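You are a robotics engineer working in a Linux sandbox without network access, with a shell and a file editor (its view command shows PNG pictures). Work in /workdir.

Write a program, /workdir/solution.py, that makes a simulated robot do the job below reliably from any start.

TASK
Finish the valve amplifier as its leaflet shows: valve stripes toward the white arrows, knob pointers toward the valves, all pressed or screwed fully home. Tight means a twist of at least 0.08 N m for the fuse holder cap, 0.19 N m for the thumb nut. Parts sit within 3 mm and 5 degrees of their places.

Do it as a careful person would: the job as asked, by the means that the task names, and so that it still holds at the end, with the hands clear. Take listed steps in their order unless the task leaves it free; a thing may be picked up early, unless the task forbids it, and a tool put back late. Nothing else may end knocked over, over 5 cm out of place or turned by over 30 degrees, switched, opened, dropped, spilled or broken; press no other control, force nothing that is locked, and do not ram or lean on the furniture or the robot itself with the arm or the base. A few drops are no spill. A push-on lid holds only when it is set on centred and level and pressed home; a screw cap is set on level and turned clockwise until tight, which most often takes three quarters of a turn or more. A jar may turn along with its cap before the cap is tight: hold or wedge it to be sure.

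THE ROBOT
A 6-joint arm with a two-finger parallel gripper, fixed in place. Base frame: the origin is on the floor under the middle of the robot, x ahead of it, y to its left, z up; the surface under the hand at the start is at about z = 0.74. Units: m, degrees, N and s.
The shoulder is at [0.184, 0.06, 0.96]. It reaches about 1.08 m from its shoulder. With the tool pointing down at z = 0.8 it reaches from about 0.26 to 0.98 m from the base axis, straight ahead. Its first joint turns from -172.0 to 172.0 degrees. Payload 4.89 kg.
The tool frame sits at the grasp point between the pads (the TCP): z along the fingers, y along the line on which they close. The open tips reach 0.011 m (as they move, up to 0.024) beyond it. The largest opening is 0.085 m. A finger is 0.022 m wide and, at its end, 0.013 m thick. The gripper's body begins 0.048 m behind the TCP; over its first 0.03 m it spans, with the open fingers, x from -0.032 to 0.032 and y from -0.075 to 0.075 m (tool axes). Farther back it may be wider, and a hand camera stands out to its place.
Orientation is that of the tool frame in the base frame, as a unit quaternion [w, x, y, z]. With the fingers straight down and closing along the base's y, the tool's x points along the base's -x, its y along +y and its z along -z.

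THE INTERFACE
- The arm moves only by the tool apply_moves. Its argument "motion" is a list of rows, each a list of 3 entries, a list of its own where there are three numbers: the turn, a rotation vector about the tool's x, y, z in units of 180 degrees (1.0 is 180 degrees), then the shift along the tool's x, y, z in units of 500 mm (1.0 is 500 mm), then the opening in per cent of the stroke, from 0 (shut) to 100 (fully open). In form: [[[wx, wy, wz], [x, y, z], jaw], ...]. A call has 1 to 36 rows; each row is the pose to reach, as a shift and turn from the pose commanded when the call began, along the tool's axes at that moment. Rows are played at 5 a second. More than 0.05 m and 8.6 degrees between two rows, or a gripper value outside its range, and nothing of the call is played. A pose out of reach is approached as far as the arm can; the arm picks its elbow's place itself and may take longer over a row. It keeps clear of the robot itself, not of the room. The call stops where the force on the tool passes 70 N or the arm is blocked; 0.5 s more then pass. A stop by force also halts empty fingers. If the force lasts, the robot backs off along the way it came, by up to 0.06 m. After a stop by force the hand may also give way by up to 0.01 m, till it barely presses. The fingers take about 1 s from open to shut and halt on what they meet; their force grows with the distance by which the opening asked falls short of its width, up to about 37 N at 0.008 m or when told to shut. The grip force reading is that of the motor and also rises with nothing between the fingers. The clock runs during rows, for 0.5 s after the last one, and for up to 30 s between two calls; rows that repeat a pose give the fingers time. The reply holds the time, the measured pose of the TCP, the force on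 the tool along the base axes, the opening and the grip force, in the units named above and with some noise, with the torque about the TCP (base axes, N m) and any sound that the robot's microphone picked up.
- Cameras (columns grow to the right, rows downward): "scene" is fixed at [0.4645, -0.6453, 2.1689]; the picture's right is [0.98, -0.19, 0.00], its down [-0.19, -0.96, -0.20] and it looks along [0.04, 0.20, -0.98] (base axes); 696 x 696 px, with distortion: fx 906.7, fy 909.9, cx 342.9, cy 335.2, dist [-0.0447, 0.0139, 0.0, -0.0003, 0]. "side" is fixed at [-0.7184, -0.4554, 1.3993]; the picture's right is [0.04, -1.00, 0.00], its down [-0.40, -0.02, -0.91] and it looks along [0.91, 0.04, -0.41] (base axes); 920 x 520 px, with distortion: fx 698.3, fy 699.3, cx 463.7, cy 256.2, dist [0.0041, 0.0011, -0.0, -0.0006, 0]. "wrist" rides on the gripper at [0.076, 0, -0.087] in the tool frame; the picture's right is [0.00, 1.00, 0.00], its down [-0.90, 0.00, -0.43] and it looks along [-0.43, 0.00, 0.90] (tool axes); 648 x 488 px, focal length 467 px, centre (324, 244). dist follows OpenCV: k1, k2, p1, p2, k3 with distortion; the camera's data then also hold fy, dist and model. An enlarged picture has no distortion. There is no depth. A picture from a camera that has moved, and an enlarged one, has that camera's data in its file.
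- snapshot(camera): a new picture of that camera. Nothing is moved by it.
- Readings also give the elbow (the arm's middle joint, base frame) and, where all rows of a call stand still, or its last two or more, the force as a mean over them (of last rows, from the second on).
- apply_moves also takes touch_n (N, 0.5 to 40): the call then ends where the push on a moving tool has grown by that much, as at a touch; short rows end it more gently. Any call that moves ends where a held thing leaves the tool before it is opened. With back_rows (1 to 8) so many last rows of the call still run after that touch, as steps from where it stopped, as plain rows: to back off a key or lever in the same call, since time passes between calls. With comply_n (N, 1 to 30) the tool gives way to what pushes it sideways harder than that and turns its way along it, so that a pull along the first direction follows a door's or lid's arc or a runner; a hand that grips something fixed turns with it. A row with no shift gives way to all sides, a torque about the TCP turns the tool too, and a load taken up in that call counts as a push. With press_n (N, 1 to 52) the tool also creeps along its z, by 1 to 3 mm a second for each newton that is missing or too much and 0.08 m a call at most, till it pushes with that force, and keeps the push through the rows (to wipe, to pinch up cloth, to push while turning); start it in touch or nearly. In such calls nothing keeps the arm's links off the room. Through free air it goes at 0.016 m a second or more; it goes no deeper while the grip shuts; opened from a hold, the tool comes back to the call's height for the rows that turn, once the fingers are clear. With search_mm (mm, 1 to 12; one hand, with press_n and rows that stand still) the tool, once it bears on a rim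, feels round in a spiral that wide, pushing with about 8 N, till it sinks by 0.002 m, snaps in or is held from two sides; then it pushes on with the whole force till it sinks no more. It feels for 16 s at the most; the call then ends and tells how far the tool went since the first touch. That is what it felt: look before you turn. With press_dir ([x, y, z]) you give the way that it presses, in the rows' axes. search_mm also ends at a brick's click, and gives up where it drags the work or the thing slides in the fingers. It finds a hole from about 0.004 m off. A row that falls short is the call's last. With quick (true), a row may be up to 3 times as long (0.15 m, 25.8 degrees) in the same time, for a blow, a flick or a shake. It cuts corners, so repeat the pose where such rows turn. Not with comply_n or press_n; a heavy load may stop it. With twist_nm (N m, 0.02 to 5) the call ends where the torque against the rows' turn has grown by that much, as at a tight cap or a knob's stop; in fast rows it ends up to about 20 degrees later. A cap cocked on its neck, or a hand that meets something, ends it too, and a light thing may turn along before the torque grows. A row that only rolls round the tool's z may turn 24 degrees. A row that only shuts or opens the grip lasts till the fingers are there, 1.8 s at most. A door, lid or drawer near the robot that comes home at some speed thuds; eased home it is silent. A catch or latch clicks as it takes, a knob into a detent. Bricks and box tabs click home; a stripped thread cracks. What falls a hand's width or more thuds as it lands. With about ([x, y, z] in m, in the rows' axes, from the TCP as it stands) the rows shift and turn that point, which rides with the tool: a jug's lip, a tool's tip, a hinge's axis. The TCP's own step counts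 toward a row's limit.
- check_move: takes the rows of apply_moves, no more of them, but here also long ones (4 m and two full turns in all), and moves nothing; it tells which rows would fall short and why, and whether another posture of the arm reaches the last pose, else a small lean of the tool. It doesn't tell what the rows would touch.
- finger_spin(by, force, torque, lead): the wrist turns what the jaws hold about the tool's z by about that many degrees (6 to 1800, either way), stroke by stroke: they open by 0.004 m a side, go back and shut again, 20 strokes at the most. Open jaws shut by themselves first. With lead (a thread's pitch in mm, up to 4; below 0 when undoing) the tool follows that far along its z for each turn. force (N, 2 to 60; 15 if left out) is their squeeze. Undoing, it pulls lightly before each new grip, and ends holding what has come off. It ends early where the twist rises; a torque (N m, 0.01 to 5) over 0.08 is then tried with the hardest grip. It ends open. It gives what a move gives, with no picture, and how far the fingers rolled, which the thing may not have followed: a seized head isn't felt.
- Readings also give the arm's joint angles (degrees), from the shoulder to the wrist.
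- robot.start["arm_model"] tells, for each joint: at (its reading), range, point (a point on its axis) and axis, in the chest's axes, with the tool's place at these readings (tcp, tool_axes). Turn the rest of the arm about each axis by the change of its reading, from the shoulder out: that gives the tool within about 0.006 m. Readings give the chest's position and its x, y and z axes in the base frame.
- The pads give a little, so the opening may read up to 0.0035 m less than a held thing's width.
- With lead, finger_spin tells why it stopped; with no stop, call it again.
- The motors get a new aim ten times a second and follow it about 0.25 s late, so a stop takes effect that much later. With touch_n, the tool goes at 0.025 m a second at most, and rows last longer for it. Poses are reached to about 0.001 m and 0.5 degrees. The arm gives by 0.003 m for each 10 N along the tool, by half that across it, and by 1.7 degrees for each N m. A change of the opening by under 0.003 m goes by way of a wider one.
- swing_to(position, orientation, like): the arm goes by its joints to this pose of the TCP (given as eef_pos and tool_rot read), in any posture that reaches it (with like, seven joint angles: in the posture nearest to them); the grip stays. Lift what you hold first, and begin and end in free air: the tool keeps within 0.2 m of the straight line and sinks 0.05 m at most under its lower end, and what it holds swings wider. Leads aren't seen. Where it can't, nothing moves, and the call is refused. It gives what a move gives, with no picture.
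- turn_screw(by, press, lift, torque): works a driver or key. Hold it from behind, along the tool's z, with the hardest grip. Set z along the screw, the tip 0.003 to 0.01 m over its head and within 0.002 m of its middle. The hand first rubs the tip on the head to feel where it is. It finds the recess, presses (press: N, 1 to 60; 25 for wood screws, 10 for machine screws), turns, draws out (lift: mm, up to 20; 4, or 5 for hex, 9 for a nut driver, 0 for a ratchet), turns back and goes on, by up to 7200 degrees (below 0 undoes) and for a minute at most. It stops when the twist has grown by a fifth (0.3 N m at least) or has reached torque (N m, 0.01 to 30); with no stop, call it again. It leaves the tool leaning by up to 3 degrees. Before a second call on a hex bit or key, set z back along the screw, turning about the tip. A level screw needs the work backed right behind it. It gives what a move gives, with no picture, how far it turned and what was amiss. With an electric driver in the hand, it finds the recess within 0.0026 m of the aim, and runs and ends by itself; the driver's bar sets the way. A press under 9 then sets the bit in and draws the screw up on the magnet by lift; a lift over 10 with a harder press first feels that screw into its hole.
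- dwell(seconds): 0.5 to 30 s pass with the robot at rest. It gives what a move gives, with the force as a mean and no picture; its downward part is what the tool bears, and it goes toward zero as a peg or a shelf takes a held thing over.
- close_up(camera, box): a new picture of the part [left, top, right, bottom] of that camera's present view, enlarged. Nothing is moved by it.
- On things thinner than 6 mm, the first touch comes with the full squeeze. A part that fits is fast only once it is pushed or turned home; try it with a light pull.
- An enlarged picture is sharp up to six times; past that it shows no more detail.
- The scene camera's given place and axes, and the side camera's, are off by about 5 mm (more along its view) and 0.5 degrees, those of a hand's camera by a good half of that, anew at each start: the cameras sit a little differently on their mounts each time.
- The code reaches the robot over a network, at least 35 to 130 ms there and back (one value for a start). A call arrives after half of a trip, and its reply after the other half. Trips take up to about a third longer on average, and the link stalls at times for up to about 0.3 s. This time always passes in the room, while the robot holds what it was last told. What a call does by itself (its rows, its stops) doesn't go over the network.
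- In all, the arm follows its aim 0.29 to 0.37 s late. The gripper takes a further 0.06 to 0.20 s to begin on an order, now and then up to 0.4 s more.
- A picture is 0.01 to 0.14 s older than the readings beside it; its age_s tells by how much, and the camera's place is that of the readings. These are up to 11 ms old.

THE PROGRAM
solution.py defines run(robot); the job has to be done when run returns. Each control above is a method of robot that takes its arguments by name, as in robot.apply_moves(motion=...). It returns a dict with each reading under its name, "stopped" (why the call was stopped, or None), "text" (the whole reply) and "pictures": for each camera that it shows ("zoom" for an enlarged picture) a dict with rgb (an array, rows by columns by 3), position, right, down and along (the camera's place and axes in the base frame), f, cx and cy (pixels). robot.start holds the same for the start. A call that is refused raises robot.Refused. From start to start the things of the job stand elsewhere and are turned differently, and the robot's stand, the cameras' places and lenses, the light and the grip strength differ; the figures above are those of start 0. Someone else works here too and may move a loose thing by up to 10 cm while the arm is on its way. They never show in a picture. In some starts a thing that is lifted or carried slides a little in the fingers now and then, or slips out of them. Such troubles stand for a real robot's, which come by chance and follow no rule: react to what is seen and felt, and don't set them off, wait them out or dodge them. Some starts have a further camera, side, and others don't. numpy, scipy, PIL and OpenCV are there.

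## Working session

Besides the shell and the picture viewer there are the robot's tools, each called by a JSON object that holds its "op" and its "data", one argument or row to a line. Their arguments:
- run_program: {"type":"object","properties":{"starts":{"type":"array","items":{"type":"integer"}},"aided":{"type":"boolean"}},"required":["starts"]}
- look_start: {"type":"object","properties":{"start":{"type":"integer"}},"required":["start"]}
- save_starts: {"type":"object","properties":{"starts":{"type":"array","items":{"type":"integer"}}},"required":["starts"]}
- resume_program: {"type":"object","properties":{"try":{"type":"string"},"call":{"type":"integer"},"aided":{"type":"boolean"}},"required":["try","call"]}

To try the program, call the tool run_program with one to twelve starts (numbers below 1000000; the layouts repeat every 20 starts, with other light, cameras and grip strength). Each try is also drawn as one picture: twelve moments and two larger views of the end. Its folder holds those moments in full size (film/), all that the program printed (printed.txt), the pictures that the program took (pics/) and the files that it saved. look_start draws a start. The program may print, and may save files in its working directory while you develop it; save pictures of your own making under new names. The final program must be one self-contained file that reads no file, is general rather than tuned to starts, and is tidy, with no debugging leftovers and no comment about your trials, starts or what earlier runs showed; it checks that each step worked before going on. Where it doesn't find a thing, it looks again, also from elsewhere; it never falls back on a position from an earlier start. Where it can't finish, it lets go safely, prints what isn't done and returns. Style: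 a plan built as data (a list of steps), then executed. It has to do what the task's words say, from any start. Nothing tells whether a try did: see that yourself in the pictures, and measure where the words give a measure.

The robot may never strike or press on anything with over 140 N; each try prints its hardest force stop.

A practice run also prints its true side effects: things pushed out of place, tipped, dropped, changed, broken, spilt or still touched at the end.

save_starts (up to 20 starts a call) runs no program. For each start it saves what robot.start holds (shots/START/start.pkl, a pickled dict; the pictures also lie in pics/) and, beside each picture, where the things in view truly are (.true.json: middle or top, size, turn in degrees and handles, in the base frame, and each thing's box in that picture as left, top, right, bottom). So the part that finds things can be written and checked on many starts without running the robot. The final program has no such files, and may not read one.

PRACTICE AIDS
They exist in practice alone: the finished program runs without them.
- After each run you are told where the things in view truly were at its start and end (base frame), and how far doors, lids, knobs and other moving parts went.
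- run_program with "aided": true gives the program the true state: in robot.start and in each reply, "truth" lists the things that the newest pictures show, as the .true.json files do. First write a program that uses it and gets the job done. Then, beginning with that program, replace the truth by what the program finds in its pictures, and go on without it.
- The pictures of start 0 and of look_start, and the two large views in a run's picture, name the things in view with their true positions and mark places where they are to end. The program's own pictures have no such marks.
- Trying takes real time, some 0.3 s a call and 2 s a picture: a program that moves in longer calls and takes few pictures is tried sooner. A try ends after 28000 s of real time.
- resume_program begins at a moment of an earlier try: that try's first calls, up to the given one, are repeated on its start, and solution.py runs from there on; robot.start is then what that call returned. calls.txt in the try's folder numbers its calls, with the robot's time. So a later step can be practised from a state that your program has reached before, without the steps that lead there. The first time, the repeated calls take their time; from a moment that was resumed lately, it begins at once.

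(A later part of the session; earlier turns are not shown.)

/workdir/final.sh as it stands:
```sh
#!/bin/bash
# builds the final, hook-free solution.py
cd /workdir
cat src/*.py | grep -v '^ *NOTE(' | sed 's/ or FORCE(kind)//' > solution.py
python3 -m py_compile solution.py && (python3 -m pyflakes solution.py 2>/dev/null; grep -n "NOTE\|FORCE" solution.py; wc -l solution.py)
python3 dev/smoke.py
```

```bash
cd /workdir && sed -n 60,320p src/c_parts.py; cat dev/smoke.py
```

```text
    for value, (low, high), soft in zip(tints(rgb, grey), tint, (0.25, 0.1, 0.1)):
        result = result * np.clip(np.minimum(value - low, high - value) / soft + 0.5, 0, 1)
    return result.astype(np.float32)


def ring_kernel(inner, outer, step, wave=None):
    x, y = grid(outer + step, outer + step, step)
    radius = np.hypot(x, y)
    kernel = np.clip(np.minimum(radius - inner, outer - radius) / step + 0.5, 0, 1)
    kernel /= kernel.sum()
    return (kernel if wave is None else kernel * wave(2 * np.arctan2(y, x))).astype(np.float32)


def round_edges(plan, radius, step):
    """For each cell of a plan view, how well edges follow a circle around it (up to 1)."""
    logs = np.log(plan + 6.0)
    dx, dy = (cv2.Sobel(logs, cv2.CV_32F, *axis) / (8 * step) for axis in ((1, 0), (0, 1)))
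    xx, yy, xy = (dx * dx).mean(2), (dy * dy).mean(2), (dx * dy).mean(2)
    power = xx + yy + 0.015 ** 2
    return sum(cv2.filter2D(part / power, -1, ring_kernel(radius - 1.2, radius + 1.2, step, wave))
               for part, wave in ((xx - yy, np.cos), (2 * xy, np.sin)))


def evidence(view, kind, frame, x, y, step):
    """For each spot of a grid on the table, how much it looks as if the part stood there."""
    image = view.smoothed(frame.origin, 0.5)
    grey = table_grey(view)
    match = likeness(image, grey, kind.tint)
    top = view.colours(frame.world(x, y, kind.height - 1), image)
    if kind is CAN:
        rings = [round_edges(top, radius, step) for radius in (18.5, 8.0)]
        plain = cv2.filter2D(view.colours(frame.world(x, y, kind.height), match), -1, ring_kernel(0, 17, step))
        return np.sqrt(np.clip(rings[0], 0, 1) * np.clip(rings[1], 0, 1)) * 1.6 * plain
    levels = [view.colours(frame.world(x, y, share * kind.height), match) for share in (0.25, 0.5, 0.85)]
    inside = cv2.filter2D(np.mean(levels, 0), -1, ring_kernel(-1, 0.8 * kind.radius, step))
    around = cv2.filter2D(levels[1], -1, ring_kernel(kind.radius + 4, kind.radius + 11, step))
    if kind is BLACK_KNOB:
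        rim = cv2.filter2D(view.colours(frame.world(x, y, kind.height - 2), match), -1, ring_kernel(9.5, 12.0, step))
        neutral = cv2.filter2D(likeness(top, grey, CAN.tint), -1, ring_kernel(-1, 9, step))
        shape = np.clip(round_edges(top, 11.5, step) / 0.55, 0, 1)
        return (np.maximum(inside, 0.5 * (rim + shape)) - around) * neutral * (0.5 + 0.5 * shape)
    return inside - 1.3 * around


def cover(view, corners):
    """Marks what lies behind a convex body as unseen."""
    ahead = (corners - view.place) @ view.axes[:, 2] > 20
    if ahead.sum() >= 3:
        pixels = np.clip(view.pixels(corners[ahead]), -3e4, 3e4).astype(np.int32)
        cv2.fillConvexPoly(view.clear, cv2.convexHull(pixels), 0)


def box_corners(low, high):
    return np.array(np.meshgrid(*zip(low, high))).reshape(3, -1).T


def candidates(views, kind, frame, half_x, half_y):
    """Likely places of a part around the frame's origin, the best first, as (score, place)."""
    step = 1.0 if kind in (CAN, BLACK_KNOB) else 2.0
    x, y = grid(half_x, half_y, step)
    middle = frame.world(x, y, 0.9 * kind.height)
    total, weight = 0.0, 0.0
    for view in views:
        seen = cv2.filter2D(view.shows(middle).astype(np.float32), -1, ring_kernel(-1, kind.radius, step)) ** 3
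        total, weight = total + seen * evidence(view, kind, frame, x, y, step), weight + seen
    score = total / (weight + 0.12)
    rows, cols = np.nonzero((score == ndimage.maximum_filter(score, int(24 / step) + 1)) & (score > 0.3))
    return sorted(((float(score[r, c]), frame.world(x[r, c], y[r, c])) for r, c in zip(rows, cols)), key=lambda c: -c[0])


def ring_points(base, axes, radius, height, angles):
    angles = np.radians(angles)
    return base + np.stack(np.broadcast_arrays(radius * np.cos(angles), radius * np.sin(angles), height), -1) @ axes.T


def contour(view, kind, base, axes):
    """Points along the edges that the part shows to the camera, and a second point a little farther along each."""
    points, onward = [], []
    if kind.outline:
        cloud = np.vstack([ring_points(base, axes, r, z, np.arange(0, 360, 7.5)) for r, z in kind.outline])
        loop = cloud[cv2.convexHull(view.pixels(cloud).astype(np.float32), returnPoints=False)[:, 0]]
        loop = np.vstack([loop, loop[:1]])
        run = np.r_[0, np.cumsum(np.linalg.norm(np.diff(view.pixels(loop), axis=0), axis=1))]
        for shift, store in ((0.0, points), (0.003, onward)):
            marks = (np.arange(80) / 80 + shift) * run[-1]
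            store.append(np.stack([np.interp(marks, run, loop[:, k]) for k in range(3)], -1))
    facing = bearing((view.place - base) @ axes)
    for radius, height, share in kind.rims:
        angles = facing + np.linspace(-180, 180, int(50 * share), endpoint=False) * share
        points.append(ring_points(base, axes, radius, height, angles))
        onward.append(ring_points(base, axes, radius, height, angles + 1))
    return np.vstack(points), np.vstack(onward)


def edge_fit(view, points, onward, ways, reach, doubt=(0.0, 0.0)):
    """Shifts a set of edge points along two ways until they lie on the picture's edges.

    Gives the strength of the edges (0 to 1) and the shift. `reach` is the farthest shift, one for both
    ways or one for each; `doubt` is the strength that each millimetre along a way has to gain.
    """
    along = view.pixels(onward) - view.pixels(points)
    normals = (along[:, ::-1] * [1, -1] / np.linalg.norm(along, axis=1, keepdims=True)).astype(np.float32)
    shown = view.shows(points)
    if shown.mean() < 0.3:
        return 0.0, np.zeros(3)
    points, normals = points[shown], normals[shown]
    grain = view.grain(points.mean(0))

    def search(start, span, step, blur):
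        image = np.log(view.smoothed(points.mean(0), max(blur, 0.6 * grain)) + 10.0)
        cells = np.stack(grid(*np.broadcast_to(span, 2), step), -1)
        shifts = start + cells.reshape(-1, 2)
        pixels = view.pixels(points + (shifts @ ways[:2])[:, None]).astype(np.float32)
        gap = normals * np.float32(max(1.5 * blur / grain, 1.0))
        near, far = (cv2.remap(image, *np.moveaxis(pixels + side * gap, -1, 0), cv2.INTER_LINEAR,
                               borderMode=cv2.BORDER_REPLICATE) for side in (-1, 1))
        contrast = np.sqrt(((near - far) ** 2).mean(-1))
        score, place = peak(((contrast / (contrast + 0.2)).mean(1) - abs(shifts) @ doubt).reshape(cells.shape[:2]))
        return score, start + step * place

    starts = (search(np.zeros(2), reach, 0.5, 0.45)[1], np.zeros(2))
    score, shift = max((search(start, np.minimum(reach, 0.8), 0.1, 0.2) for start in starts), key=lambda found: found[0])
    return score + abs(shift) @ doubt, shift @ ways[:2]


def pinpoint(view, kind, base, reach=4.0):
    """The exact place of a part that stands near `base`, and the strength of its edges."""
    score, shift = edge_fit(view, *contour(view, kind, base, np.eye(3)), np.eye(3), reach)
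    return score, base + shift


def match_plan(view, image, pattern, half_x, half_y, around, reach, height, turns, step):
    """Searches a flat pattern at a height, near a frame. Gives the score and the pattern's frame."""
    template = cv2.GaussianBlur(pattern(*grid(half_x, half_y, step)).astype(np.float32), (0, 0), 0.7)
    image = cv2.GaussianBlur(image, (0, 0), 0.4 * step / view.grain(around.origin))
    x, y = grid(half_x + reach, half_y + reach, step)
    best = (-1.0, around)
    for turn in turns:
        frame = Frame(around.origin, around.yaw + turn)
        points = frame.world(x, y, height)
        plan, shown = view.colours(points, image), view.shows(points)
        if shown.any():
            plan[~shown] = np.median(plan[shown])
            plan += np.random.default_rng(0).normal(0, 0.04, plan.shape).astype(np.float32)
            score, place = peak(cv2.matchTemplate(plan, template, cv2.TM_CCOEFF_NORMED))
            best = max(best, (score, Frame(frame.world(*(place * step)), frame.yaw)), key=lambda m: m[0])
    return best


def fit_frame(view, frame, points, onward, reach=5.0):
    """Moves and turns a frame a little until each half of its edges lies on the picture's edges."""
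    shown = view.shows(frame.world(*points.T))
    points, onward = points[shown], onward[shown]
    if len(points) < 20 or np.ptp(points[:, 0]) < 30:
        return 0.0, frame
    left = points[:, 0] < points[:, 0].mean()
    for span in (reach, 1.0):
        ends, shifts, scores = [], [], []
        for half in (left, ~left):
            score, shift = edge_fit(view, frame.world(*points[half].T), frame.world(*onward[half].T), frame.axes.T, span)
            ends.append(points[half, 0].mean())
            shifts.append(shift @ frame.axes)
            scores.append(score)
        slope = (shifts[1][1] - shifts[0][1]) / (ends[1] - ends[0])
        along = np.average([shifts[0][0], shifts[1][0]], weights=np.square(scores) + 1e-6)
        frame = Frame(frame.world(along, shifts[0][1] - slope * ends[0]), frame.yaw + np.degrees(slope))
    return min(scores), frame


def line_points(*segments):
    """Edge points along straight segments, each with a point a little farther along."""
    points, onward = [], []
    for start, end in np.array(segments, float):
        count = max(int(np.linalg.norm(end - start) / 4), 2)
        marks = start + (np.arange(count)[:, None] + 0.5) / count * (end - start)
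        points.append(marks)
        onward.append(marks + 0.01 * (end - start))
    return np.vstack(points), np.vstack(onward)


RACK_TOP = 20.0
RACK_SPAN = (-183.0, 142.0)
RACK_SEATS = (-112.0, -56.0, 0.0, 56.0, 112.0)
RACK_FUSE = -164.0


RACK_TINT = ((-1.1, 0.1), (-0.12, 0.12), (-0.25, -0.05))
RACK_EDGES = line_points(*[((RACK_SPAN[0], y, RACK_TOP), (RACK_SPAN[1], y, RACK_TOP)) for y in (-30, 30)],
                         *[((x, -30, RACK_TOP), (x, 30, RACK_TOP)) for x in RACK_SPAN for _ in range(3)])


def rack_pattern(x, y):
    image = np.where((x > RACK_SPAN[0]) & (x < RACK_SPAN[1]) & (abs(y) < 30), 1.0, 0.0)
    for seat in RACK_SEATS:
        image[np.hypot(x - seat, y) < 20] = 0.35
    return image


def find_rack(view, around):
    """The rack's frame: its origin is under the middle valve, its x points away from the fuse."""
    image = likeness(view.smoothed(around.origin, 1.0), table_grey(view), RACK_TINT)
    _, frame = match_plan(view, image, rack_pattern, 200, 42, around, 200, RACK_TOP, range(-45, 46, 3), 4.0)
    _, frame = match_plan(view, image, rack_pattern, 200, 42, frame, 8, RACK_TOP, np.arange(-2, 2.1, 0.5), 2.0)
    return fit_frame(view, frame, *RACK_EDGES)[1]


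def valve_kind(views, base):
    """Tells a valve by the colour of its base."""
    samples = []
    for view in views:
        facing = bearing(view.place - base) + np.arange(-50, 51, 10)
        points = np.stack([ring_points(base, np.eye(3), 15.0, z, facing) for z in (5, 9, 13)])
        if view.shows(points).all():
            samples.append([np.median(value) for value in tints(view.colours(points), table_grey(view))])
    if not samples:
        return None
    _, red, yellow = np.mean(samples, 0)
    return SHORT_VALVE if red > 0.4 else RECTIFIER if red + yellow > 0.17 else TALL_VALVE


def ridge(values, gap):
    """By how much each column stands out from those `gap` to either side, in most rows."""
    sides = np.maximum(np.roll(values, gap, 1), np.roll(values, -gap, 1))
    return ndimage.gaussian_filter1d(np.median(values - sides, 0), gap / 4, mode='wrap')


def mark_angle(profile, values, gap):
    """The strength and the middle, in degrees, of the light mark that a profile shows."""
    top = int(np.argmax(profile))
    near = np.arange(-gap, gap + 1)
    light = np.median(values[:, (top + near) % 360], 0)
    light = light - np.linspace(light[0], light[-1], len(light))
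    weight = np.clip(light / max(light.max(), 1e-6) - 0.25, 0, 0.5) + 1e-9
    return float(profile[top]), top + float(weight @ near / weight.sum())


def stripe(view, kind, base, axes=np.eye(3)):
    """The strength and the direction, in the given axes, of the white stripe on a valve's base."""
    angles = np.arange(360.0)
    points = np.stack([ring_points(base, axes, kind.rims[0][0] + 0.2, z, angles) for z in np.linspace(4, 15, 9)])
    values = np.log(view.colours(points, view.smoothed(base, 0.2)).min(-1) + 15.0)
    facing = abs(wrap(angles - bearing((view.place - base) @ axes))) < 73
    return mark_angle(ridge(values, 11) * (facing & view.shows(points).all(0)), values, 11)


def pointer(view, base, axes=np.eye(3)):
    """The strength and the direction, in the given axes, of the white line on a knob."""
    image = view.smoothed(base, 0.15)
    points = np.stack([ring_points(base, axes, r, 19.1, np.arange(360.0)) for r in np.linspace(5.5, 9.5, 9)])
    values = np.log(view.colours(points, image).min(-1) + 15.0)
    strength, angle = mark_angle(ridge(values, 18), values, 18)
    across, along = np.meshgrid(np.linspace(-2.2, 2.2, 45), np.linspace(3.5, 9.3, 15))
    strip = base + np.stack([along, across, np.full_like(along, 19.1)], -1) @ (axes @ rot_z(angle)).T
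    light = view.colours(strip, image).min(-1)
    light -= np.linspace(light[:, :4].mean(1), light[:, -4:].mean(1), 45, axis=1)
    weight = np.clip(light / np.maximum(light.max(1, keepdims=True), 1.0) - 0.3, 0, 0.4) + 1e-9
    slope = np.polyfit(along[:, 0], (weight * across).sum(1) / weight.sum(1), 1)[0]
    return strength, angle + float(np.clip(np.degrees(slope), -6, 6))


GUARD_TOP = 14.0
import os,pickle,runpy,tempfile
os.chdir(tempfile.mkdtemp())
class Done(BaseException): pass
class R:
    class Refused(Exception): pass
    start=pickle.load(open('/workdir/shots/0/start.pkl','rb')); n=0
    def apply_moves(self,**k): return dict(self.start,text='',stopped=None)
    def snapshot(self,camera):
        self.n+=1
        if self.n>1: raise Done
        return self.start
try: runpy.run_path('/workdir/solution.py')['run'](R()); print('SMOKE: returned early!'); print(open('log.txt').read()[-1500:])
except Done: print('smoke ok')
```

```bash
cd /workdir && ./final.sh && cp solution.py /tmp/final_v1.py && md5sum solution.py
```

```text
2115 solution.py
smoke ok
de52084a62dcfd658b07955f4e94a6f4  solution.py
```

{"op": "run_program", "data": {
  "starts": [200,201,202,203,204,205,206,207,208,209,210,211]
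}}

```text
start 200: the program ran to its end; ended at 1429 s after 716 calls; force stops 0; side effects: none; picture: runs/031_start200/film.png
truly, at the start (base frame, m): amplifier chassis middle [0.527, -0.407, 0.841], turned -147.0 degrees; fuse middle [0.571, -0.081, 0.76], turned -133.0 degrees; valve guard middle [0.802, -0.134, 0.747], turned -41.0 degrees; short preamp valve middle [0.608, -0.117, 0.785], turned -118.0 degrees; valve shield can middle [0.42, -0.634, 0.782], turned -123.0 degrees; short preamp valve middle [0.69, -0.194, 0.785], turned -153.0 degrees; valve shield can middle [0.386, -0.705, 0.782], turned -139.0 degrees; tall power valve middle [0.649, -0.155, 0.796], turned -158.0 degrees; tall power valve middle [0.771, -0.271, 0.796], turned -123.0 degrees; bulbous rectifier valve middle [0.73, -0.232, 0.802], turned -103.0 degrees; pointer knob middle [0.305, -0.351, 0.749], turned -106.0 degrees; pointer knob middle [0.233, -0.644, 0.749], turned -138.0 degrees; pointer knob middle [0.232, -0.424, 0.749], turned -108.0 degrees; pointer knob middle [0.201, -0.57, 0.749], turned -71.0 degrees; lamp jewel middle [0.288, -0.406, 0.75], turned -127.0 degrees; fuse holder cap middle [0.292, -0.609, 0.755], turned -100.0 degrees
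truly, at the end (base frame, m): amplifier chassis middle [0.527, -0.407, 0.841], turned -147.0 degrees; fuse middle [0.38, -0.429, 0.821], turned -98.0 degrees; valve guard middle [0.524, -0.403, 0.922], turned 33.0 degrees; short preamp valve middle [0.611, -0.346, 0.842], turned -148.0 degrees; valve shield can middle [0.568, -0.374, 0.844], turned -179.0 degrees; short preamp valve middle [0.568, -0.374, 0.842], turned -147.0 degrees; valve shield can middle [0.611, -0.346, 0.844], turned -48.0 degrees; tall power valve middle [0.524, -0.403, 0.853], turned -146.0 degrees; tall power valve middle [0.481, -0.432, 0.853], turned -147.0 degrees; bulbous rectifier valve middle [0.437, -0.46, 0.859], turned -148.0 degrees; pointer knob middle [0.471, -0.37, 0.815], turned -145.0 degrees; pointer knob middle [0.558, -0.312, 0.815], turned -147.0 degrees; pointer knob middle [0.515, -0.341, 0.815], turned -147.0 degrees; pointer knob middle [0.602, -0.284, 0.815], turned -147.0 degrees; lamp jewel middle [0.424, -0.4, 0.812], turned -112.0 degrees; fuse holder cap middle [0.38, -0.429, 0.827], turned 128.0 degrees
The amplifier is finished.

start 201: the program ran to its end; ended at 1393 s after 700 calls; force stops 0; side effects: none; picture: runs/031_start201/film.png
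truly, at the start (base frame, m): amplifier chassis middle [0.479, -0.37, 0.841], turned -128.0 degrees; fuse middle [0.565, -0.114, 0.76], turned -133.0 degrees; valve guard middle [0.808, -0.141, 0.747], turned -49.0 degrees; short preamp valve middle [0.603, -0.15, 0.785], turned -118.0 degrees; valve shield can middle [0.43, -0.686, 0.782], turned -146.0 degrees; short preamp valve middle [0.685, -0.226, 0.785], turned -153.0 degrees; valve shield can middle [0.364, -0.621, 0.782], turned -132.0 degrees; tall power valve middle [0.644, -0.188, 0.796], turned -158.0 degrees; tall power valve middle [0.767, -0.302, 0.796], turned -123.0 degrees; bulbous rectifier valve middle [0.726, -0.264, 0.802], turned -103.0 degrees; pointer knob middle [0.222, -0.425, 0.749], turned -105.0 degrees; pointer knob middle [0.158, -0.521, 0.749], turned -167.0 degrees; pointer knob middle [0.267, -0.531, 0.749], turned -114.0 degrees; pointer knob middle [0.201, -0.488, 0.749], turned -127.0 degrees; lamp jewel middle [0.304, -0.561, 0.75], turned -153.0 degrees; fuse holder cap middle [0.233, -0.629, 0.755], turned -144.0 degrees
truly, at the end (base frame, m): amplifier chassis middle [0.479, -0.369, 0.841], turned -128.0 degrees; fuse middle [0.347, -0.437, 0.821], turned -99.0 degrees; valve guard middle [0.475, -0.366, 0.922], turned -128.0 degrees; short preamp valve middle [0.539, -0.284, 0.842], turned -129.0 degrees; valve shield can middle [0.539, -0.284, 0.844], turned -56.0 degrees; short preamp valve middle [0.507, -0.325, 0.842], turned -128.0 degrees; valve shield can middle [0.507, -0.325, 0.844], turned 173.0 degrees; tall power valve middle [0.475, -0.366, 0.853], turned -128.0 degrees; tall power valve middle [0.443, -0.407, 0.853], turned -128.0 degrees; bulbous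 rectifier valve middle [0.411, -0.448, 0.859], turned -129.0 degrees; pointer knob middle [0.51, -0.229, 0.815], turned -128.0 degrees; pointer knob middle [0.446, -0.311, 0.815], turned -128.0 degrees; pointer knob middle [0.478, -0.27, 0.815], turned -128.0 degrees; pointer knob middle [0.414, -0.352, 0.815], turned -128.0 degrees; lamp jewel middle [0.38, -0.396, 0.812], turned -88.0 degrees; fuse holder cap middle [0.347, -0.437, 0.827], turned 84.0 degrees
The amplifier is finished.

start 202: the program ran to its end; ended at 1496 s after 749 calls; force stops 0; side effects: none; picture: runs/031_start202/film.png
truly, at the start (base frame, m): amplifier chassis middle [0.474, -0.365, 0.841], turned -151.0 degrees; fuse middle [0.659, -0.169, 0.76], turned -134.0 degrees; valve guard middle [0.804, -0.163, 0.747], turned -37.0 degrees; short preamp valve middle [0.696, -0.205, 0.785], turned -119.0 degrees; valve shield can middle [0.398, -0.66, 0.782], turned -134.0 degrees; short preamp valve middle [0.777, -0.283, 0.785], turned -154.0 degrees; valve shield can middle [0.339, -0.711, 0.782], turned -118.0 degrees; tall power valve middle [0.737, -0.244, 0.796], turned -159.0 degrees; tall power valve middle [0.858, -0.36, 0.796], turned -124.0 degrees; bulbous rectifier valve middle [0.817, -0.321, 0.802], turned -104.0 degrees; pointer knob middle [0.219, -0.449, 0.749], turned -126.0 degrees; pointer knob middle [0.176, -0.477, 0.749], turned 171.0 degrees; pointer knob middle [0.266, -0.5, 0.749], turned -149.0 degrees; pointer knob middle [0.169, -0.542, 0.749], turned -108.0 degrees; lamp jewel middle [0.241, -0.536, 0.75], turned -116.0 degrees; fuse holder cap middle [0.28, -0.583, 0.755], turned -122.0 degrees
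truly, at the end (base frame, m): amplifier chassis middle [0.473, -0.364, 0.841], turned -151.0 degrees; fuse middle [0.326, -0.376, 0.821], turned -99.0 degrees; valve guard middle [0.471, -0.36, 0.922], turned 30.0 degrees; short preamp valve middle [0.562, -0.309, 0.842], turned -150.0 degrees; valve shield can middle [0.516, -0.334, 0.844], turned 172.0 degrees; short preamp valve middle [0.516, -0.334, 0.841], turned -150.0 degrees; valve shield can middle [0.562, -0.309, 0.844], turned -6.0 degrees; tall power valve middle [0.471, -0.36, 0.853], turned -151.0 degrees; tall power valve middle [0.426, -0.385, 0.853], turned -150.0 degrees; bulbous rectifier valve middle [0.38, -0.411, 0.859], turned -151.0 degrees; pointer knob middle [0.42, -0.323, 0.815], turned -149.0 degrees; pointer knob middle [0.466, -0.297, 0.815], turned -151.0 degrees; pointer knob middle [0.511, -0.272, 0.815], turned -150.0 degrees; pointer knob middle [0.556, -0.246, 0.815], turned -151.0 degrees; lamp jewel middle [0.372, -0.35, 0.812], turned -89.0 degrees; fuse holder cap middle [0.325, -0.376, 0.827], turned 106.0 degrees
The amplifier is finished.

start 203: the program ran to its end; ended at 1546 s after 734 calls; force stops 0; side effects: none; picture: runs/031_start203/film.png
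truly, at the start (base frame, m): amplifier chassis middle [0.539, -0.305, 0.841], turned -97.0 degrees; fuse middle [0.48, -0.045, 0.76], turned -93.0 degrees; valve guard middle [0.549, 0.069, 0.747], turned -4.0 degrees; short preamp valve middle [0.532, -0.048, 0.785], turned -78.0 degrees; valve shield can middle [0.581, -0.643, 0.782], turned -94.0 degrees; short preamp valve middle [0.644, -0.053, 0.785], turned -113.0 degrees; valve shield can middle [0.695, -0.551, 0.782], turned -117.0 degrees; tall power valve middle [0.588, -0.05, 0.796], turned -118.0 degrees; tall power valve middle [0.756, -0.059, 0.796], turned -83.0 degrees; bulbous rectifier valve middle [0.7, -0.056, 0.802], turned -63.0 degrees; pointer knob middle [0.522, -0.631, 0.749], turned -57.0 degrees; pointer knob middle [0.394, -0.524, 0.749], turned -93.0 degrees; pointer knob middle [0.44, -0.591, 0.749], turned -103.0 degrees; pointer knob middle [0.414, -0.659, 0.749], turned -52.0 degrees; lamp jewel middle [0.507, -0.566, 0.75], turned -63.0 degrees; fuse holder cap middle [0.521, -0.688, 0.755], turned -109.0 degrees
truly, at the end (base frame, m): amplifier chassis middle [0.539, -0.305, 0.841], turned -97.0 degrees; fuse middle [0.46, -0.431, 0.821], turned -56.0 degrees; valve guard middle [0.534, -0.304, 0.922], turned -97.0 degrees; short preamp valve middle [0.547, -0.201, 0.842], turned -99.0 degrees; valve shield can middle [0.541, -0.252, 0.844], turned -149.0 degrees; short preamp valve middle [0.541, -0.252, 0.843], turned -98.0 degrees; valve shield can middle [0.547, -0.201, 0.844], turned -27.0 degrees; tall power valve middle [0.534, -0.304, 0.852], turned -98.0 degrees; tall power valve middle [0.528, -0.356, 0.853], turned -97.0 degrees; bulbous rectifier valve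 middle [0.521, -0.407, 0.858], turned -97.0 degrees; pointer knob middle [0.474, -0.323, 0.815], turned -97.0 degrees; pointer knob middle [0.481, -0.271, 0.815], turned -97.0 degrees; pointer knob middle [0.487, -0.219, 0.815], turned -96.0 degrees; pointer knob middle [0.494, -0.168, 0.815], turned -96.0 degrees; lamp jewel middle [0.467, -0.378, 0.812], turned -8.0 degrees; fuse holder cap middle [0.461, -0.431, 0.827], turned 118.0 degrees
black knob: the black knob is not where it was seen
The amplifier is finished.

start 204: the program ran to its end; ended at 1448 s after 744 calls; force stops 0; side effects: none; picture: runs/031_start204/film.png
truly, at the start (base frame, m): amplifier chassis middle [0.541, -0.396, 0.841], turned -135.0 degrees; fuse middle [0.596, -0.122, 0.76], turned -134.0 degrees; valve guard middle [0.779, -0.187, 0.747], turned -46.0 degrees; short preamp valve middle [0.634, -0.158, 0.785], turned -119.0 degrees; valve shield can middle [0.409, -0.658, 0.782], turned -145.0 degrees; short preamp valve middle [0.714, -0.236, 0.785], turned -154.0 degrees; valve shield can middle [0.396, -0.738, 0.782], turned -101.0 degrees; tall power valve middle [0.674, -0.197, 0.796], turned -159.0 degrees; tall power valve middle [0.794, -0.314, 0.796], turned -124.0 degrees; bulbous rectifier valve middle [0.754, -0.275, 0.802], turned -104.0 degrees; pointer knob middle [0.333, -0.405, 0.749], turned -88.0 degrees; pointer knob middle [0.349, -0.508, 0.749], turned -145.0 degrees; pointer knob middle [0.244, -0.42, 0.749], turned -155.0 degrees; pointer knob middle [0.216, -0.491, 0.749], turned -124.0 degrees; lamp jewel middle [0.287, -0.581, 0.75], turned -160.0 degrees; fuse holder cap middle [0.24, -0.645, 0.755], turned -155.0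 degrees
truly, at the end (base frame, m): amplifier chassis middle [0.541, -0.396, 0.841], turned -135.0 degrees; fuse middle [0.401, -0.448, 0.821], turned -74.0 degrees; valve guard middle [0.537, -0.393, 0.922], turned -135.0 degrees; short preamp valve middle [0.611, -0.319, 0.842], turned -135.0 degrees; valve shield can middle [0.574, -0.356, 0.844], turned 159.0 degrees; short preamp valve middle [0.574, -0.356, 0.841], turned -135.0 degrees; valve shield can middle [0.611, -0.319, 0.844], turned -12.0 degrees; tall power valve middle [0.537, -0.393, 0.853], turned -135.0 degrees; tall power valve middle [0.501, -0.429, 0.853], turned -135.0 degrees; bulbous rectifier valve middle [0.464, -0.466, 0.859], turned -138.0 degrees; pointer knob middle [0.479, -0.371, 0.815], turned -135.0 degrees; pointer knob middle [0.516, -0.334, 0.815], turned -136.0 degrees; pointer knob middle [0.552, -0.297, 0.815], turned -136.0 degrees; pointer knob middle [0.589, -0.261, 0.815], turned -135.0 degrees; lamp jewel middle [0.439, -0.41, 0.812], turned -132.0 degrees; fuse holder cap middle [0.401, -0.448, 0.827], turned 75.0 degrees
The amplifier is finished.

start 205: the program ran to its end; ended at 2178 s after 1073 calls; force stops 0; side effects: none; picture: runs/031_start205/film.png
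truly, at the start (base frame, m): amplifier chassis middle [0.487, -0.402, 0.841], turned -127.0 degrees; fuse middle [0.59, -0.12, 0.76], turned -132.0 degrees; valve guard middle [0.792, -0.144, 0.747], turned -49.0 degrees; short preamp valve middle [0.628, -0.154, 0.785], turned -117.0 degrees; valve shield can middle [0.505, -0.616, 0.782], turned -122.0 degrees; short preamp valve middle [0.712, -0.229, 0.785], turned -152.0 degrees; valve shield can middle [0.403, -0.738, 0.782], turned -143.0 degrees; tall power valve middle [0.67, -0.191, 0.796], turned -157.0 degrees; tall power valve middle [0.796, -0.303, 0.796], turned -122.0 degrees; bulbous rectifier valve middle [0.754, -0.266, 0.802], turned -102.0 degrees; pointer knob middle [0.211, -0.471, 0.749], turned -100.0 degrees; pointer knob middle [0.151, -0.526, 0.749], turned -177.0 degrees; pointer knob middle [0.266, -0.498, 0.749], turned -127.0 degrees; pointer knob middle [0.181, -0.58, 0.749], turned -89.0 degrees; lamp jewel middle [0.394, -0.625, 0.75], turned -144.0 degrees; fuse holder cap middle [0.265, -0.602, 0.755], turned -146.0 degrees
truly, at the end (base frame, m): amplifier chassis middle [0.487, -0.402, 0.841], turned -127.0 degrees; fuse middle [0.356, -0.473, 0.821], turned -98.0 degrees; valve guard middle [0.484, -0.399, 0.922], turned -127.0 degrees; short preamp valve middle [0.545, -0.316, 0.842], turned -127.0 degrees; valve shield can middle [0.514, -0.357, 0.844], turned -177.0 degrees; short preamp valve middle [0.514, -0.357, 0.841], turned -127.0 degrees; valve shield can middle [0.545, -0.316, 0.844], turned -54.0 degrees; tall power valve middle [0.483, -0.399, 0.853], turned -127.0 degrees; tall power valve middle [0.451, -0.441, 0.853], turned -126.0 degrees; bulbous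 rectifier valve middle [0.42, -0.482, 0.859], turned -127.0 degrees; pointer knob middle [0.421, -0.386, 0.815], turned -127.0 degrees; pointer knob middle [0.484, -0.302, 0.815], turned -127.0 degrees; pointer knob middle [0.453, -0.344, 0.815], turned -127.0 degrees; pointer knob middle [0.515, -0.261, 0.815], turned -127.0 degrees; lamp jewel middle [0.388, -0.43, 0.812], turned 171.0 degrees; fuse holder cap middle [0.356, -0.473, 0.827], turned 82.0 degrees
thumb nut: the part slipped out of the fingers
thumb nut: no thumb nut was found
thumb nut: no thumb nut was found
thumb nut: no thumb nut was found
thumb nut: no thumb nut was found
thumb nut: no thumb nut was found
Stopped: the thumb nut could not be fitted
Not done: the thumb nut on the right post

start 206: the program ran to its end; ended at 1440 s after 735 calls; force stops 0; side effects: none; picture: runs/031_start206/film.png
truly, at the start (base frame, m): amplifier chassis middle [0.456, -0.344, 0.841], turned -133.0 degrees; fuse middle [0.627, -0.123, 0.76], turned -137.0 degrees; valve guard middle [0.762, -0.118, 0.747], turned -43.0 degrees; short preamp valve middle [0.663, -0.161, 0.785], turned -122.0 degrees; valve shield can middle [0.318, -0.653, 0.782], turned -146.0 degrees; short preamp valve middle [0.739, -0.243, 0.785], turned -157.0 degrees; valve shield can middle [0.33, -0.744, 0.782], turned -160.0 degrees; tall power valve middle [0.701, -0.202, 0.796], turned -162.0 degrees; tall power valve middle [0.816, -0.324, 0.796], turned -127.0 degrees; bulbous rectifier valve middle [0.778, -0.283, 0.802], turned -107.0 degrees; pointer knob middle [0.218, -0.426, 0.749], turned -93.0 degrees; pointer knob middle [0.267, -0.469, 0.749], turned 160.0 degrees; pointer knob middle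 [0.305, -0.511, 0.749], turned -115.0 degrees; pointer knob middle [0.2, -0.542, 0.749], turned -113.0 degrees; lamp jewel middle [0.293, -0.561, 0.75], turned -137.0 degrees; fuse holder cap middle [0.374, -0.562, 0.755], turned -129.0 degrees
truly, at the end (base frame, m): amplifier chassis middle [0.456, -0.344, 0.841], turned -133.0 degrees; fuse middle [0.318, -0.399, 0.821], turned -109.0 degrees; valve guard middle [0.454, -0.34, 0.922], turned -133.0 degrees; short preamp valve middle [0.524, -0.265, 0.842], turned -134.0 degrees; valve shield can middle [0.524, -0.265, 0.844], turned -57.0 degrees; short preamp valve middle [0.488, -0.302, 0.842], turned -134.0 degrees; valve shield can middle [0.488, -0.302, 0.844], turned 146.0 degrees; tall power valve middle [0.453, -0.34, 0.853], turned -133.0 degrees; tall power valve middle [0.417, -0.378, 0.853], turned -133.0 degrees; bulbous rectifier valve middle [0.381, -0.416, 0.859], turned -133.0 degrees; pointer knob middle [0.393, -0.32, 0.815], turned -134.0 degrees; pointer knob middle [0.465, -0.244, 0.815], turned -134.0 degrees; pointer knob middle [0.429, -0.282, 0.815], turned -133.0 degrees; pointer knob middle [0.501, -0.207, 0.815], turned -134.0 degrees; lamp jewel middle [0.355, -0.361, 0.812], turned -113.0 degrees; fuse holder cap middle [0.318, -0.399, 0.827], turned 34.0 degrees
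The amplifier is finished.

start 207: the program ran to its end; ended at 1573 s after 743 calls; force stops 0; side effects: none; picture: runs/031_start207/film.png
truly, at the start (base frame, m): amplifier chassis middle [0.5, -0.395, 0.841], turned -147.0 degrees; fuse middle [0.582, -0.114, 0.76], turned -137.0 degrees; valve guard middle [0.798, -0.153, 0.747], turned -53.0 degrees; short preamp valve middle [0.618, -0.152, 0.785], turned -122.0 degrees; valve shield can middle [0.312, -0.645, 0.782], turned -138.0 degrees; short preamp valve middle [0.695, -0.233, 0.785], turned -157.0 degrees; valve shield can middle [0.378, -0.68, 0.782], turned -128.0 degrees; tall power valve middle [0.657, -0.193, 0.796], turned -162.0 degrees; tall power valve middle [0.772, -0.315, 0.796], turned -127.0 degrees; bulbous rectifier valve middle [0.734, -0.274, 0.802], turned -107.0 degrees; pointer knob middle [0.22, -0.462, 0.749], turned -93.0 degrees; pointer knob middle [0.179, -0.54, 0.749], turned -161.0 degrees; pointer knob middle [0.282, -0.523, 0.749], turned -147.0 degrees; pointer knob middle [0.245, -0.579, 0.749], turned -106.0 degrees; lamp jewel middle [0.335, -0.564, 0.75], turned -140.0 degrees; fuse holder cap middle [0.271, -0.616, 0.755], turned -140.0 degrees
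truly, at the end (base frame, m): amplifier chassis middle [0.5, -0.395, 0.841], turned -147.0 degrees; fuse middle [0.353, -0.417, 0.821], turned -98.0 degrees; valve guard middle [0.497, -0.392, 0.922], turned 33.0 degrees; short preamp valve middle [0.584, -0.334, 0.842], turned -147.0 degrees; valve shield can middle [0.541, -0.362, 0.844], turned 167.0 degrees; short preamp valve middle [0.541, -0.362, 0.842], turned -147.0 degrees; valve shield can middle [0.584, -0.334, 0.844], turned -38.0 degrees; tall power valve middle [0.497, -0.391, 0.853], turned -147.0 degrees; tall power valve middle [0.454, -0.419, 0.853], turned -147.0 degrees; bulbous rectifier valve middle [0.41, -0.448, 0.859], turned -146.0 degrees; pointer knob middle [0.575, -0.272, 0.815], turned -147.0 degrees; pointer knob middle [0.531, -0.3, 0.815], turned -146.0 degrees; pointer knob middle [0.488, -0.329, 0.815], turned -147.0 degrees; pointer knob middle [0.444, -0.357, 0.815], turned -146.0 degrees; lamp jewel middle [0.397, -0.388, 0.812], turned 169.0 degrees; fuse holder cap middle [0.353, -0.417, 0.827], turned 97.0 degrees
rectifier valve: the rectifier valve did not sit right
The amplifier is finished.

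start 208: the program ran to its end; ended at 1450 s after 686 calls; force stops 0; side effects: none; picture: runs/031_start208/film.png
truly, at the start (base frame, m): amplifier chassis middle [0.463, -0.331, 0.841], turned -141.0 degrees; fuse middle [0.618, -0.128, 0.76], turned -136.0 degrees; valve guard middle [0.767, -0.101, 0.747], turned -51.0 degrees; short preamp valve middle [0.654, -0.166, 0.785], turned -121.0 degrees; valve shield can middle [0.392, -0.643, 0.782], turned -127.0 degrees; short preamp valve middle [0.731, -0.247, 0.785], turned -156.0 degrees; valve shield can middle [0.333, -0.692, 0.782], turned -162.0 degrees; tall power valve middle [0.693, -0.206, 0.796], turned -161.0 degrees; tall power valve middle [0.808, -0.328, 0.796], turned -126.0 degrees; bulbous rectifier valve middle [0.77, -0.288, 0.802], turned -106.0 degrees; pointer knob middle [0.253, -0.465, 0.749], turned -107.0 degrees; pointer knob middle [0.202, -0.612, 0.749], turned -174.0 degrees; pointer knob middle [0.35, -0.59, 0.749], turned -125.0 degrees; pointer knob middle [0.175, -0.538, 0.749], turned -75.0 degrees; lamp jewel middle [0.299, -0.479, 0.75], turned -140.0 degrees; fuse holder cap middle [0.28, -0.666, 0.755], turned -115.0 degrees
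truly, at the end (base frame, m): amplifier chassis middle [0.463, -0.331, 0.841], turned -141.0 degrees; valve guard middle [0.46, -0.327, 0.922], turned -141.0 degrees; short preamp valve middle [0.541, -0.261, 0.842], turned -141.0 degrees; valve shield can middle [0.501, -0.294, 0.844], turned 178.0 degrees; short preamp valve middle [0.501, -0.294, 0.842], turned -140.0 degrees; valve shield can middle [0.541, -0.261, 0.844], turned -37.0 degrees; tall power valve middle [0.46, -0.327, 0.853], turned -140.0 degrees; tall power valve middle [0.42, -0.36, 0.852], turned -140.0 degrees; bulbous rectifier valve middle [0.38, -0.393, 0.859], turned -141.0 degrees; pointer knob middle [0.404, -0.299, 0.815], turned -142.0 degrees; pointer knob middle [0.485, -0.234, 0.815], turned -139.0 degrees; pointer knob middle [0.444, -0.266, 0.815], turned -141.0 degrees; pointer knob middle [0.525, -0.201, 0.815], turned -140.0 degrees; lamp jewel middle [0.361, -0.335, 0.812], turned -70.0 degrees; fuse holder cap middle [0.32, -0.368, 0.827], turned 112.0 degrees; thumb nut middle [0.344, -0.422, 0.937], turned -61.0 degrees
lamp jewel: the lamp jewel is not where it was seen
The amplifier is finished.

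start 209: the program ran to its end; ended at 1453 s after 792 calls; force stops 0; side effects: none; picture: runs/031_start209/film.png
truly, at the start (base frame, m): amplifier chassis middle [0.483, -0.395, 0.841], turned -134.0 degrees; fuse middle [0.54, -0.119, 0.76], turned -130.0 degrees; valve guard middle [0.839, -0.219, 0.747], turned -56.0 degrees; short preamp valve middle [0.58, -0.153, 0.785], turned -115.0 degrees; valve shield can middle [0.396, -0.644, 0.782], turned -130.0 degrees; short preamp valve middle [0.666, -0.225, 0.785], turned -150.0 degrees; valve shield can middle [0.369, -0.756, 0.782], turned -148.0 degrees; tall power valve middle [0.623, -0.189, 0.796], turned -155.0 degrees; tall power valve middle [0.752, -0.296, 0.796], turned -120.0 degrees; bulbous rectifier valve middle [0.709, -0.26, 0.802], turned -100.0 degrees; pointer knob middle [0.225, -0.49, 0.749], turned -114.0 degrees; pointer knob middle [0.247, -0.439, 0.749], turned 167.0 degrees; pointer knob middle [0.285, -0.407, 0.749], turned -105.0 degrees; pointer knob middle [0.264, -0.635, 0.749], turned -86.0 degrees; lamp jewel middle [0.316, -0.525, 0.75], turned -129.0 degrees; fuse holder cap middle [0.31, -0.609, 0.755], turned -108.0 degrees
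truly, at the end (base frame, m): amplifier chassis middle [0.483, -0.395, 0.841], turned -134.0 degrees; fuse middle [0.345, -0.45, 0.821], turned -95.0 degrees; valve guard middle [0.48, -0.392, 0.922], turned -134.0 degrees; short preamp valve middle [0.551, -0.316, 0.842], turned -134.0 degrees; valve shield can middle [0.515, -0.354, 0.844], turned 170.0 degrees; short preamp valve middle [0.515, -0.354, 0.842], turned -134.0 degrees; valve shield can middle [0.551, -0.316, 0.844], turned -59.0 degrees; tall power valve middle [0.479, -0.391, 0.853], turned -133.0 degrees; tall power valve middle [0.443, -0.429, 0.853], turned -134.0 degrees; bulbous rectifier valve middle [0.408, -0.466, 0.859], turned -131.0 degrees; pointer knob middle [0.42, -0.371, 0.815], turned -134.0 degrees; pointer knob middle [0.492, -0.295, 0.815], turned -134.0 degrees; pointer knob middle [0.456, -0.333, 0.815], turned -134.0 degrees; pointer knob middle [0.528, -0.258, 0.815], turned -134.0 degrees; lamp jewel middle [0.382, -0.411, 0.812], turned 180.0 degrees; fuse holder cap middle [0.345, -0.449, 0.827], turned 127.0 degrees
The amplifier is finished.

start 210: the program ran to its end; ended at 1586 s after 743 calls; force stops 0; side effects: none; picture: runs/031_start210/film.png
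truly, at the start (base frame, m): amplifier chassis middle [0.476, -0.328, 0.841], turned -138.0 degrees; fuse middle [0.569, -0.076, 0.76], turned -134.0 degrees; valve guard middle [0.762, -0.096, 0.747], turned -40.0 degrees; short preamp valve middle [0.606, -0.113, 0.785], turned -119.0 degrees; valve shield can middle [0.415, -0.631, 0.782], turned -151.0 degrees; short preamp valve middle [0.687, -0.191, 0.785], turned -154.0 degrees; valve shield can middle [0.281, -0.694, 0.782], turned -157.0 degrees; tall power valve middle [0.646, -0.152, 0.796], turned -159.0 degrees; tall power valve middle [0.767, -0.269, 0.796], turned -124.0 degrees; bulbous rectifier valve middle [0.727, -0.23, 0.802], turned -104.0 degrees; pointer knob middle [0.282, -0.442, 0.749], turned -133.0 degrees; pointer knob middle [0.217, -0.492, 0.749], turned 164.0 degrees; pointer knob middle [0.399, -0.554, 0.749], turned -140.0 degrees; pointer knob middle [0.303, -0.503, 0.749], turned -73.0 degrees; lamp jewel middle [0.465, -0.562, 0.75], turned -134.0 degrees; fuse holder cap middle [0.368, -0.602, 0.755], turned -169.0 degrees
truly, at the end (base frame, m): amplifier chassis middle [0.476, -0.327, 0.841], turned -138.0 degrees; fuse middle [0.335, -0.373, 0.821], turned -99.0 degrees; valve guard middle [0.473, -0.324, 0.922], turned -138.0 degrees; short preamp valve middle [0.55, -0.254, 0.842], turned -139.0 degrees; valve shield can middle [0.511, -0.289, 0.844], turned 150.0 degrees; short preamp valve middle [0.511, -0.289, 0.841], turned -138.0 degrees; valve shield can middle [0.55, -0.254, 0.844], turned -67.0 degrees; tall power valve middle [0.473, -0.324, 0.853], turned -138.0 degrees; tall power valve middle [0.434, -0.359, 0.853], turned -138.0 degrees; bulbous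 rectifier valve middle [0.396, -0.394, 0.859], turned -136.0 degrees; pointer knob middle [0.531, -0.194, 0.815], turned -138.0 degrees; pointer knob middle [0.492, -0.229, 0.815], turned -138.0 degrees; pointer knob middle [0.454, -0.264, 0.815], turned -138.0 degrees; pointer knob middle [0.415, -0.299, 0.815], turned -138.0 degrees; lamp jewel middle [0.374, -0.337, 0.812], turned -125.0 degrees; fuse holder cap middle [0.335, -0.372, 0.827], turned 58.0 degrees
short valve: the short valve did not sit right
The amplifier is finished.

start 211: the program ran to its end; ended at 1462 s after 740 calls; force stops 0; side effects: none; picture: runs/031_start211/film.png
truly, at the start (base frame, m): amplifier chassis middle [0.513, -0.4, 0.841], turned -140.0 degrees; fuse middle [0.619, -0.133, 0.76], turned -135.0 degrees; valve guard middle [0.814, -0.169, 0.747], turned -45.0 degrees; short preamp valve middle [0.656, -0.17, 0.785], turned -120.0 degrees; valve shield can middle [0.413, -0.637, 0.782], turned -149.0 degrees; short preamp valve middle [0.735, -0.249, 0.785], turned -155.0 degrees; valve shield can middle [0.294, -0.712, 0.782], turned -146.0 degrees; tall power valve middle [0.695, -0.209, 0.796], turned -160.0 degrees; tall power valve middle [0.813, -0.329, 0.796], turned -125.0 degrees; bulbous rectifier valve middle [0.774, -0.289, 0.802], turned -105.0 degrees; pointer knob middle [0.234, -0.475, 0.749], turned -151.0 degrees; pointer knob middle [0.173, -0.598, 0.749], turned -146.0 degrees; pointer knob middle [0.294, -0.383, 0.749], turned -96.0 degrees; pointer knob middle [0.164, -0.495, 0.749], turned -116.0 degrees; lamp jewel middle [0.324, -0.558, 0.75], turned -130.0 degrees; fuse holder cap middle [0.309, -0.642, 0.755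], turned -116.0 degrees
truly, at the end (base frame, m): amplifier chassis middle [0.513, -0.4, 0.841], turned -140.0 degrees; fuse middle [0.369, -0.439, 0.821], turned -100.0 degrees; valve guard middle [0.51, -0.394, 0.922], turned -140.0 degrees; short preamp valve middle [0.589, -0.329, 0.841], turned -139.0 degrees; valve shield can middle [0.549, -0.362, 0.844], turned 173.0 degrees; short preamp valve middle [0.549, -0.362, 0.842], turned -140.0 degrees; valve shield can middle [0.589, -0.329, 0.844], turned -64.0 degrees; tall power valve middle [0.51, -0.396, 0.853], turned -140.0 degrees; tall power valve middle [0.47, -0.429, 0.853], turned -140.0 degrees; bulbous rectifier valve middle [0.43, -0.463, 0.859], turned -139.0 degrees; pointer knob middle [0.453, -0.369, 0.815], turned -140.0 degrees; pointer knob middle [0.533, -0.302, 0.815], turned -140.0 degrees; pointer knob middle [0.493, -0.335, 0.815], turned -140.0 degrees; pointer knob middle [0.572, -0.268, 0.815], turned -140.0 degrees; lamp jewel middle [0.41, -0.405, 0.812], turned -51.0 degrees; fuse holder cap middle [0.37, -0.439, 0.827], turned 117.0 degrees
The amplifier is finished.
```

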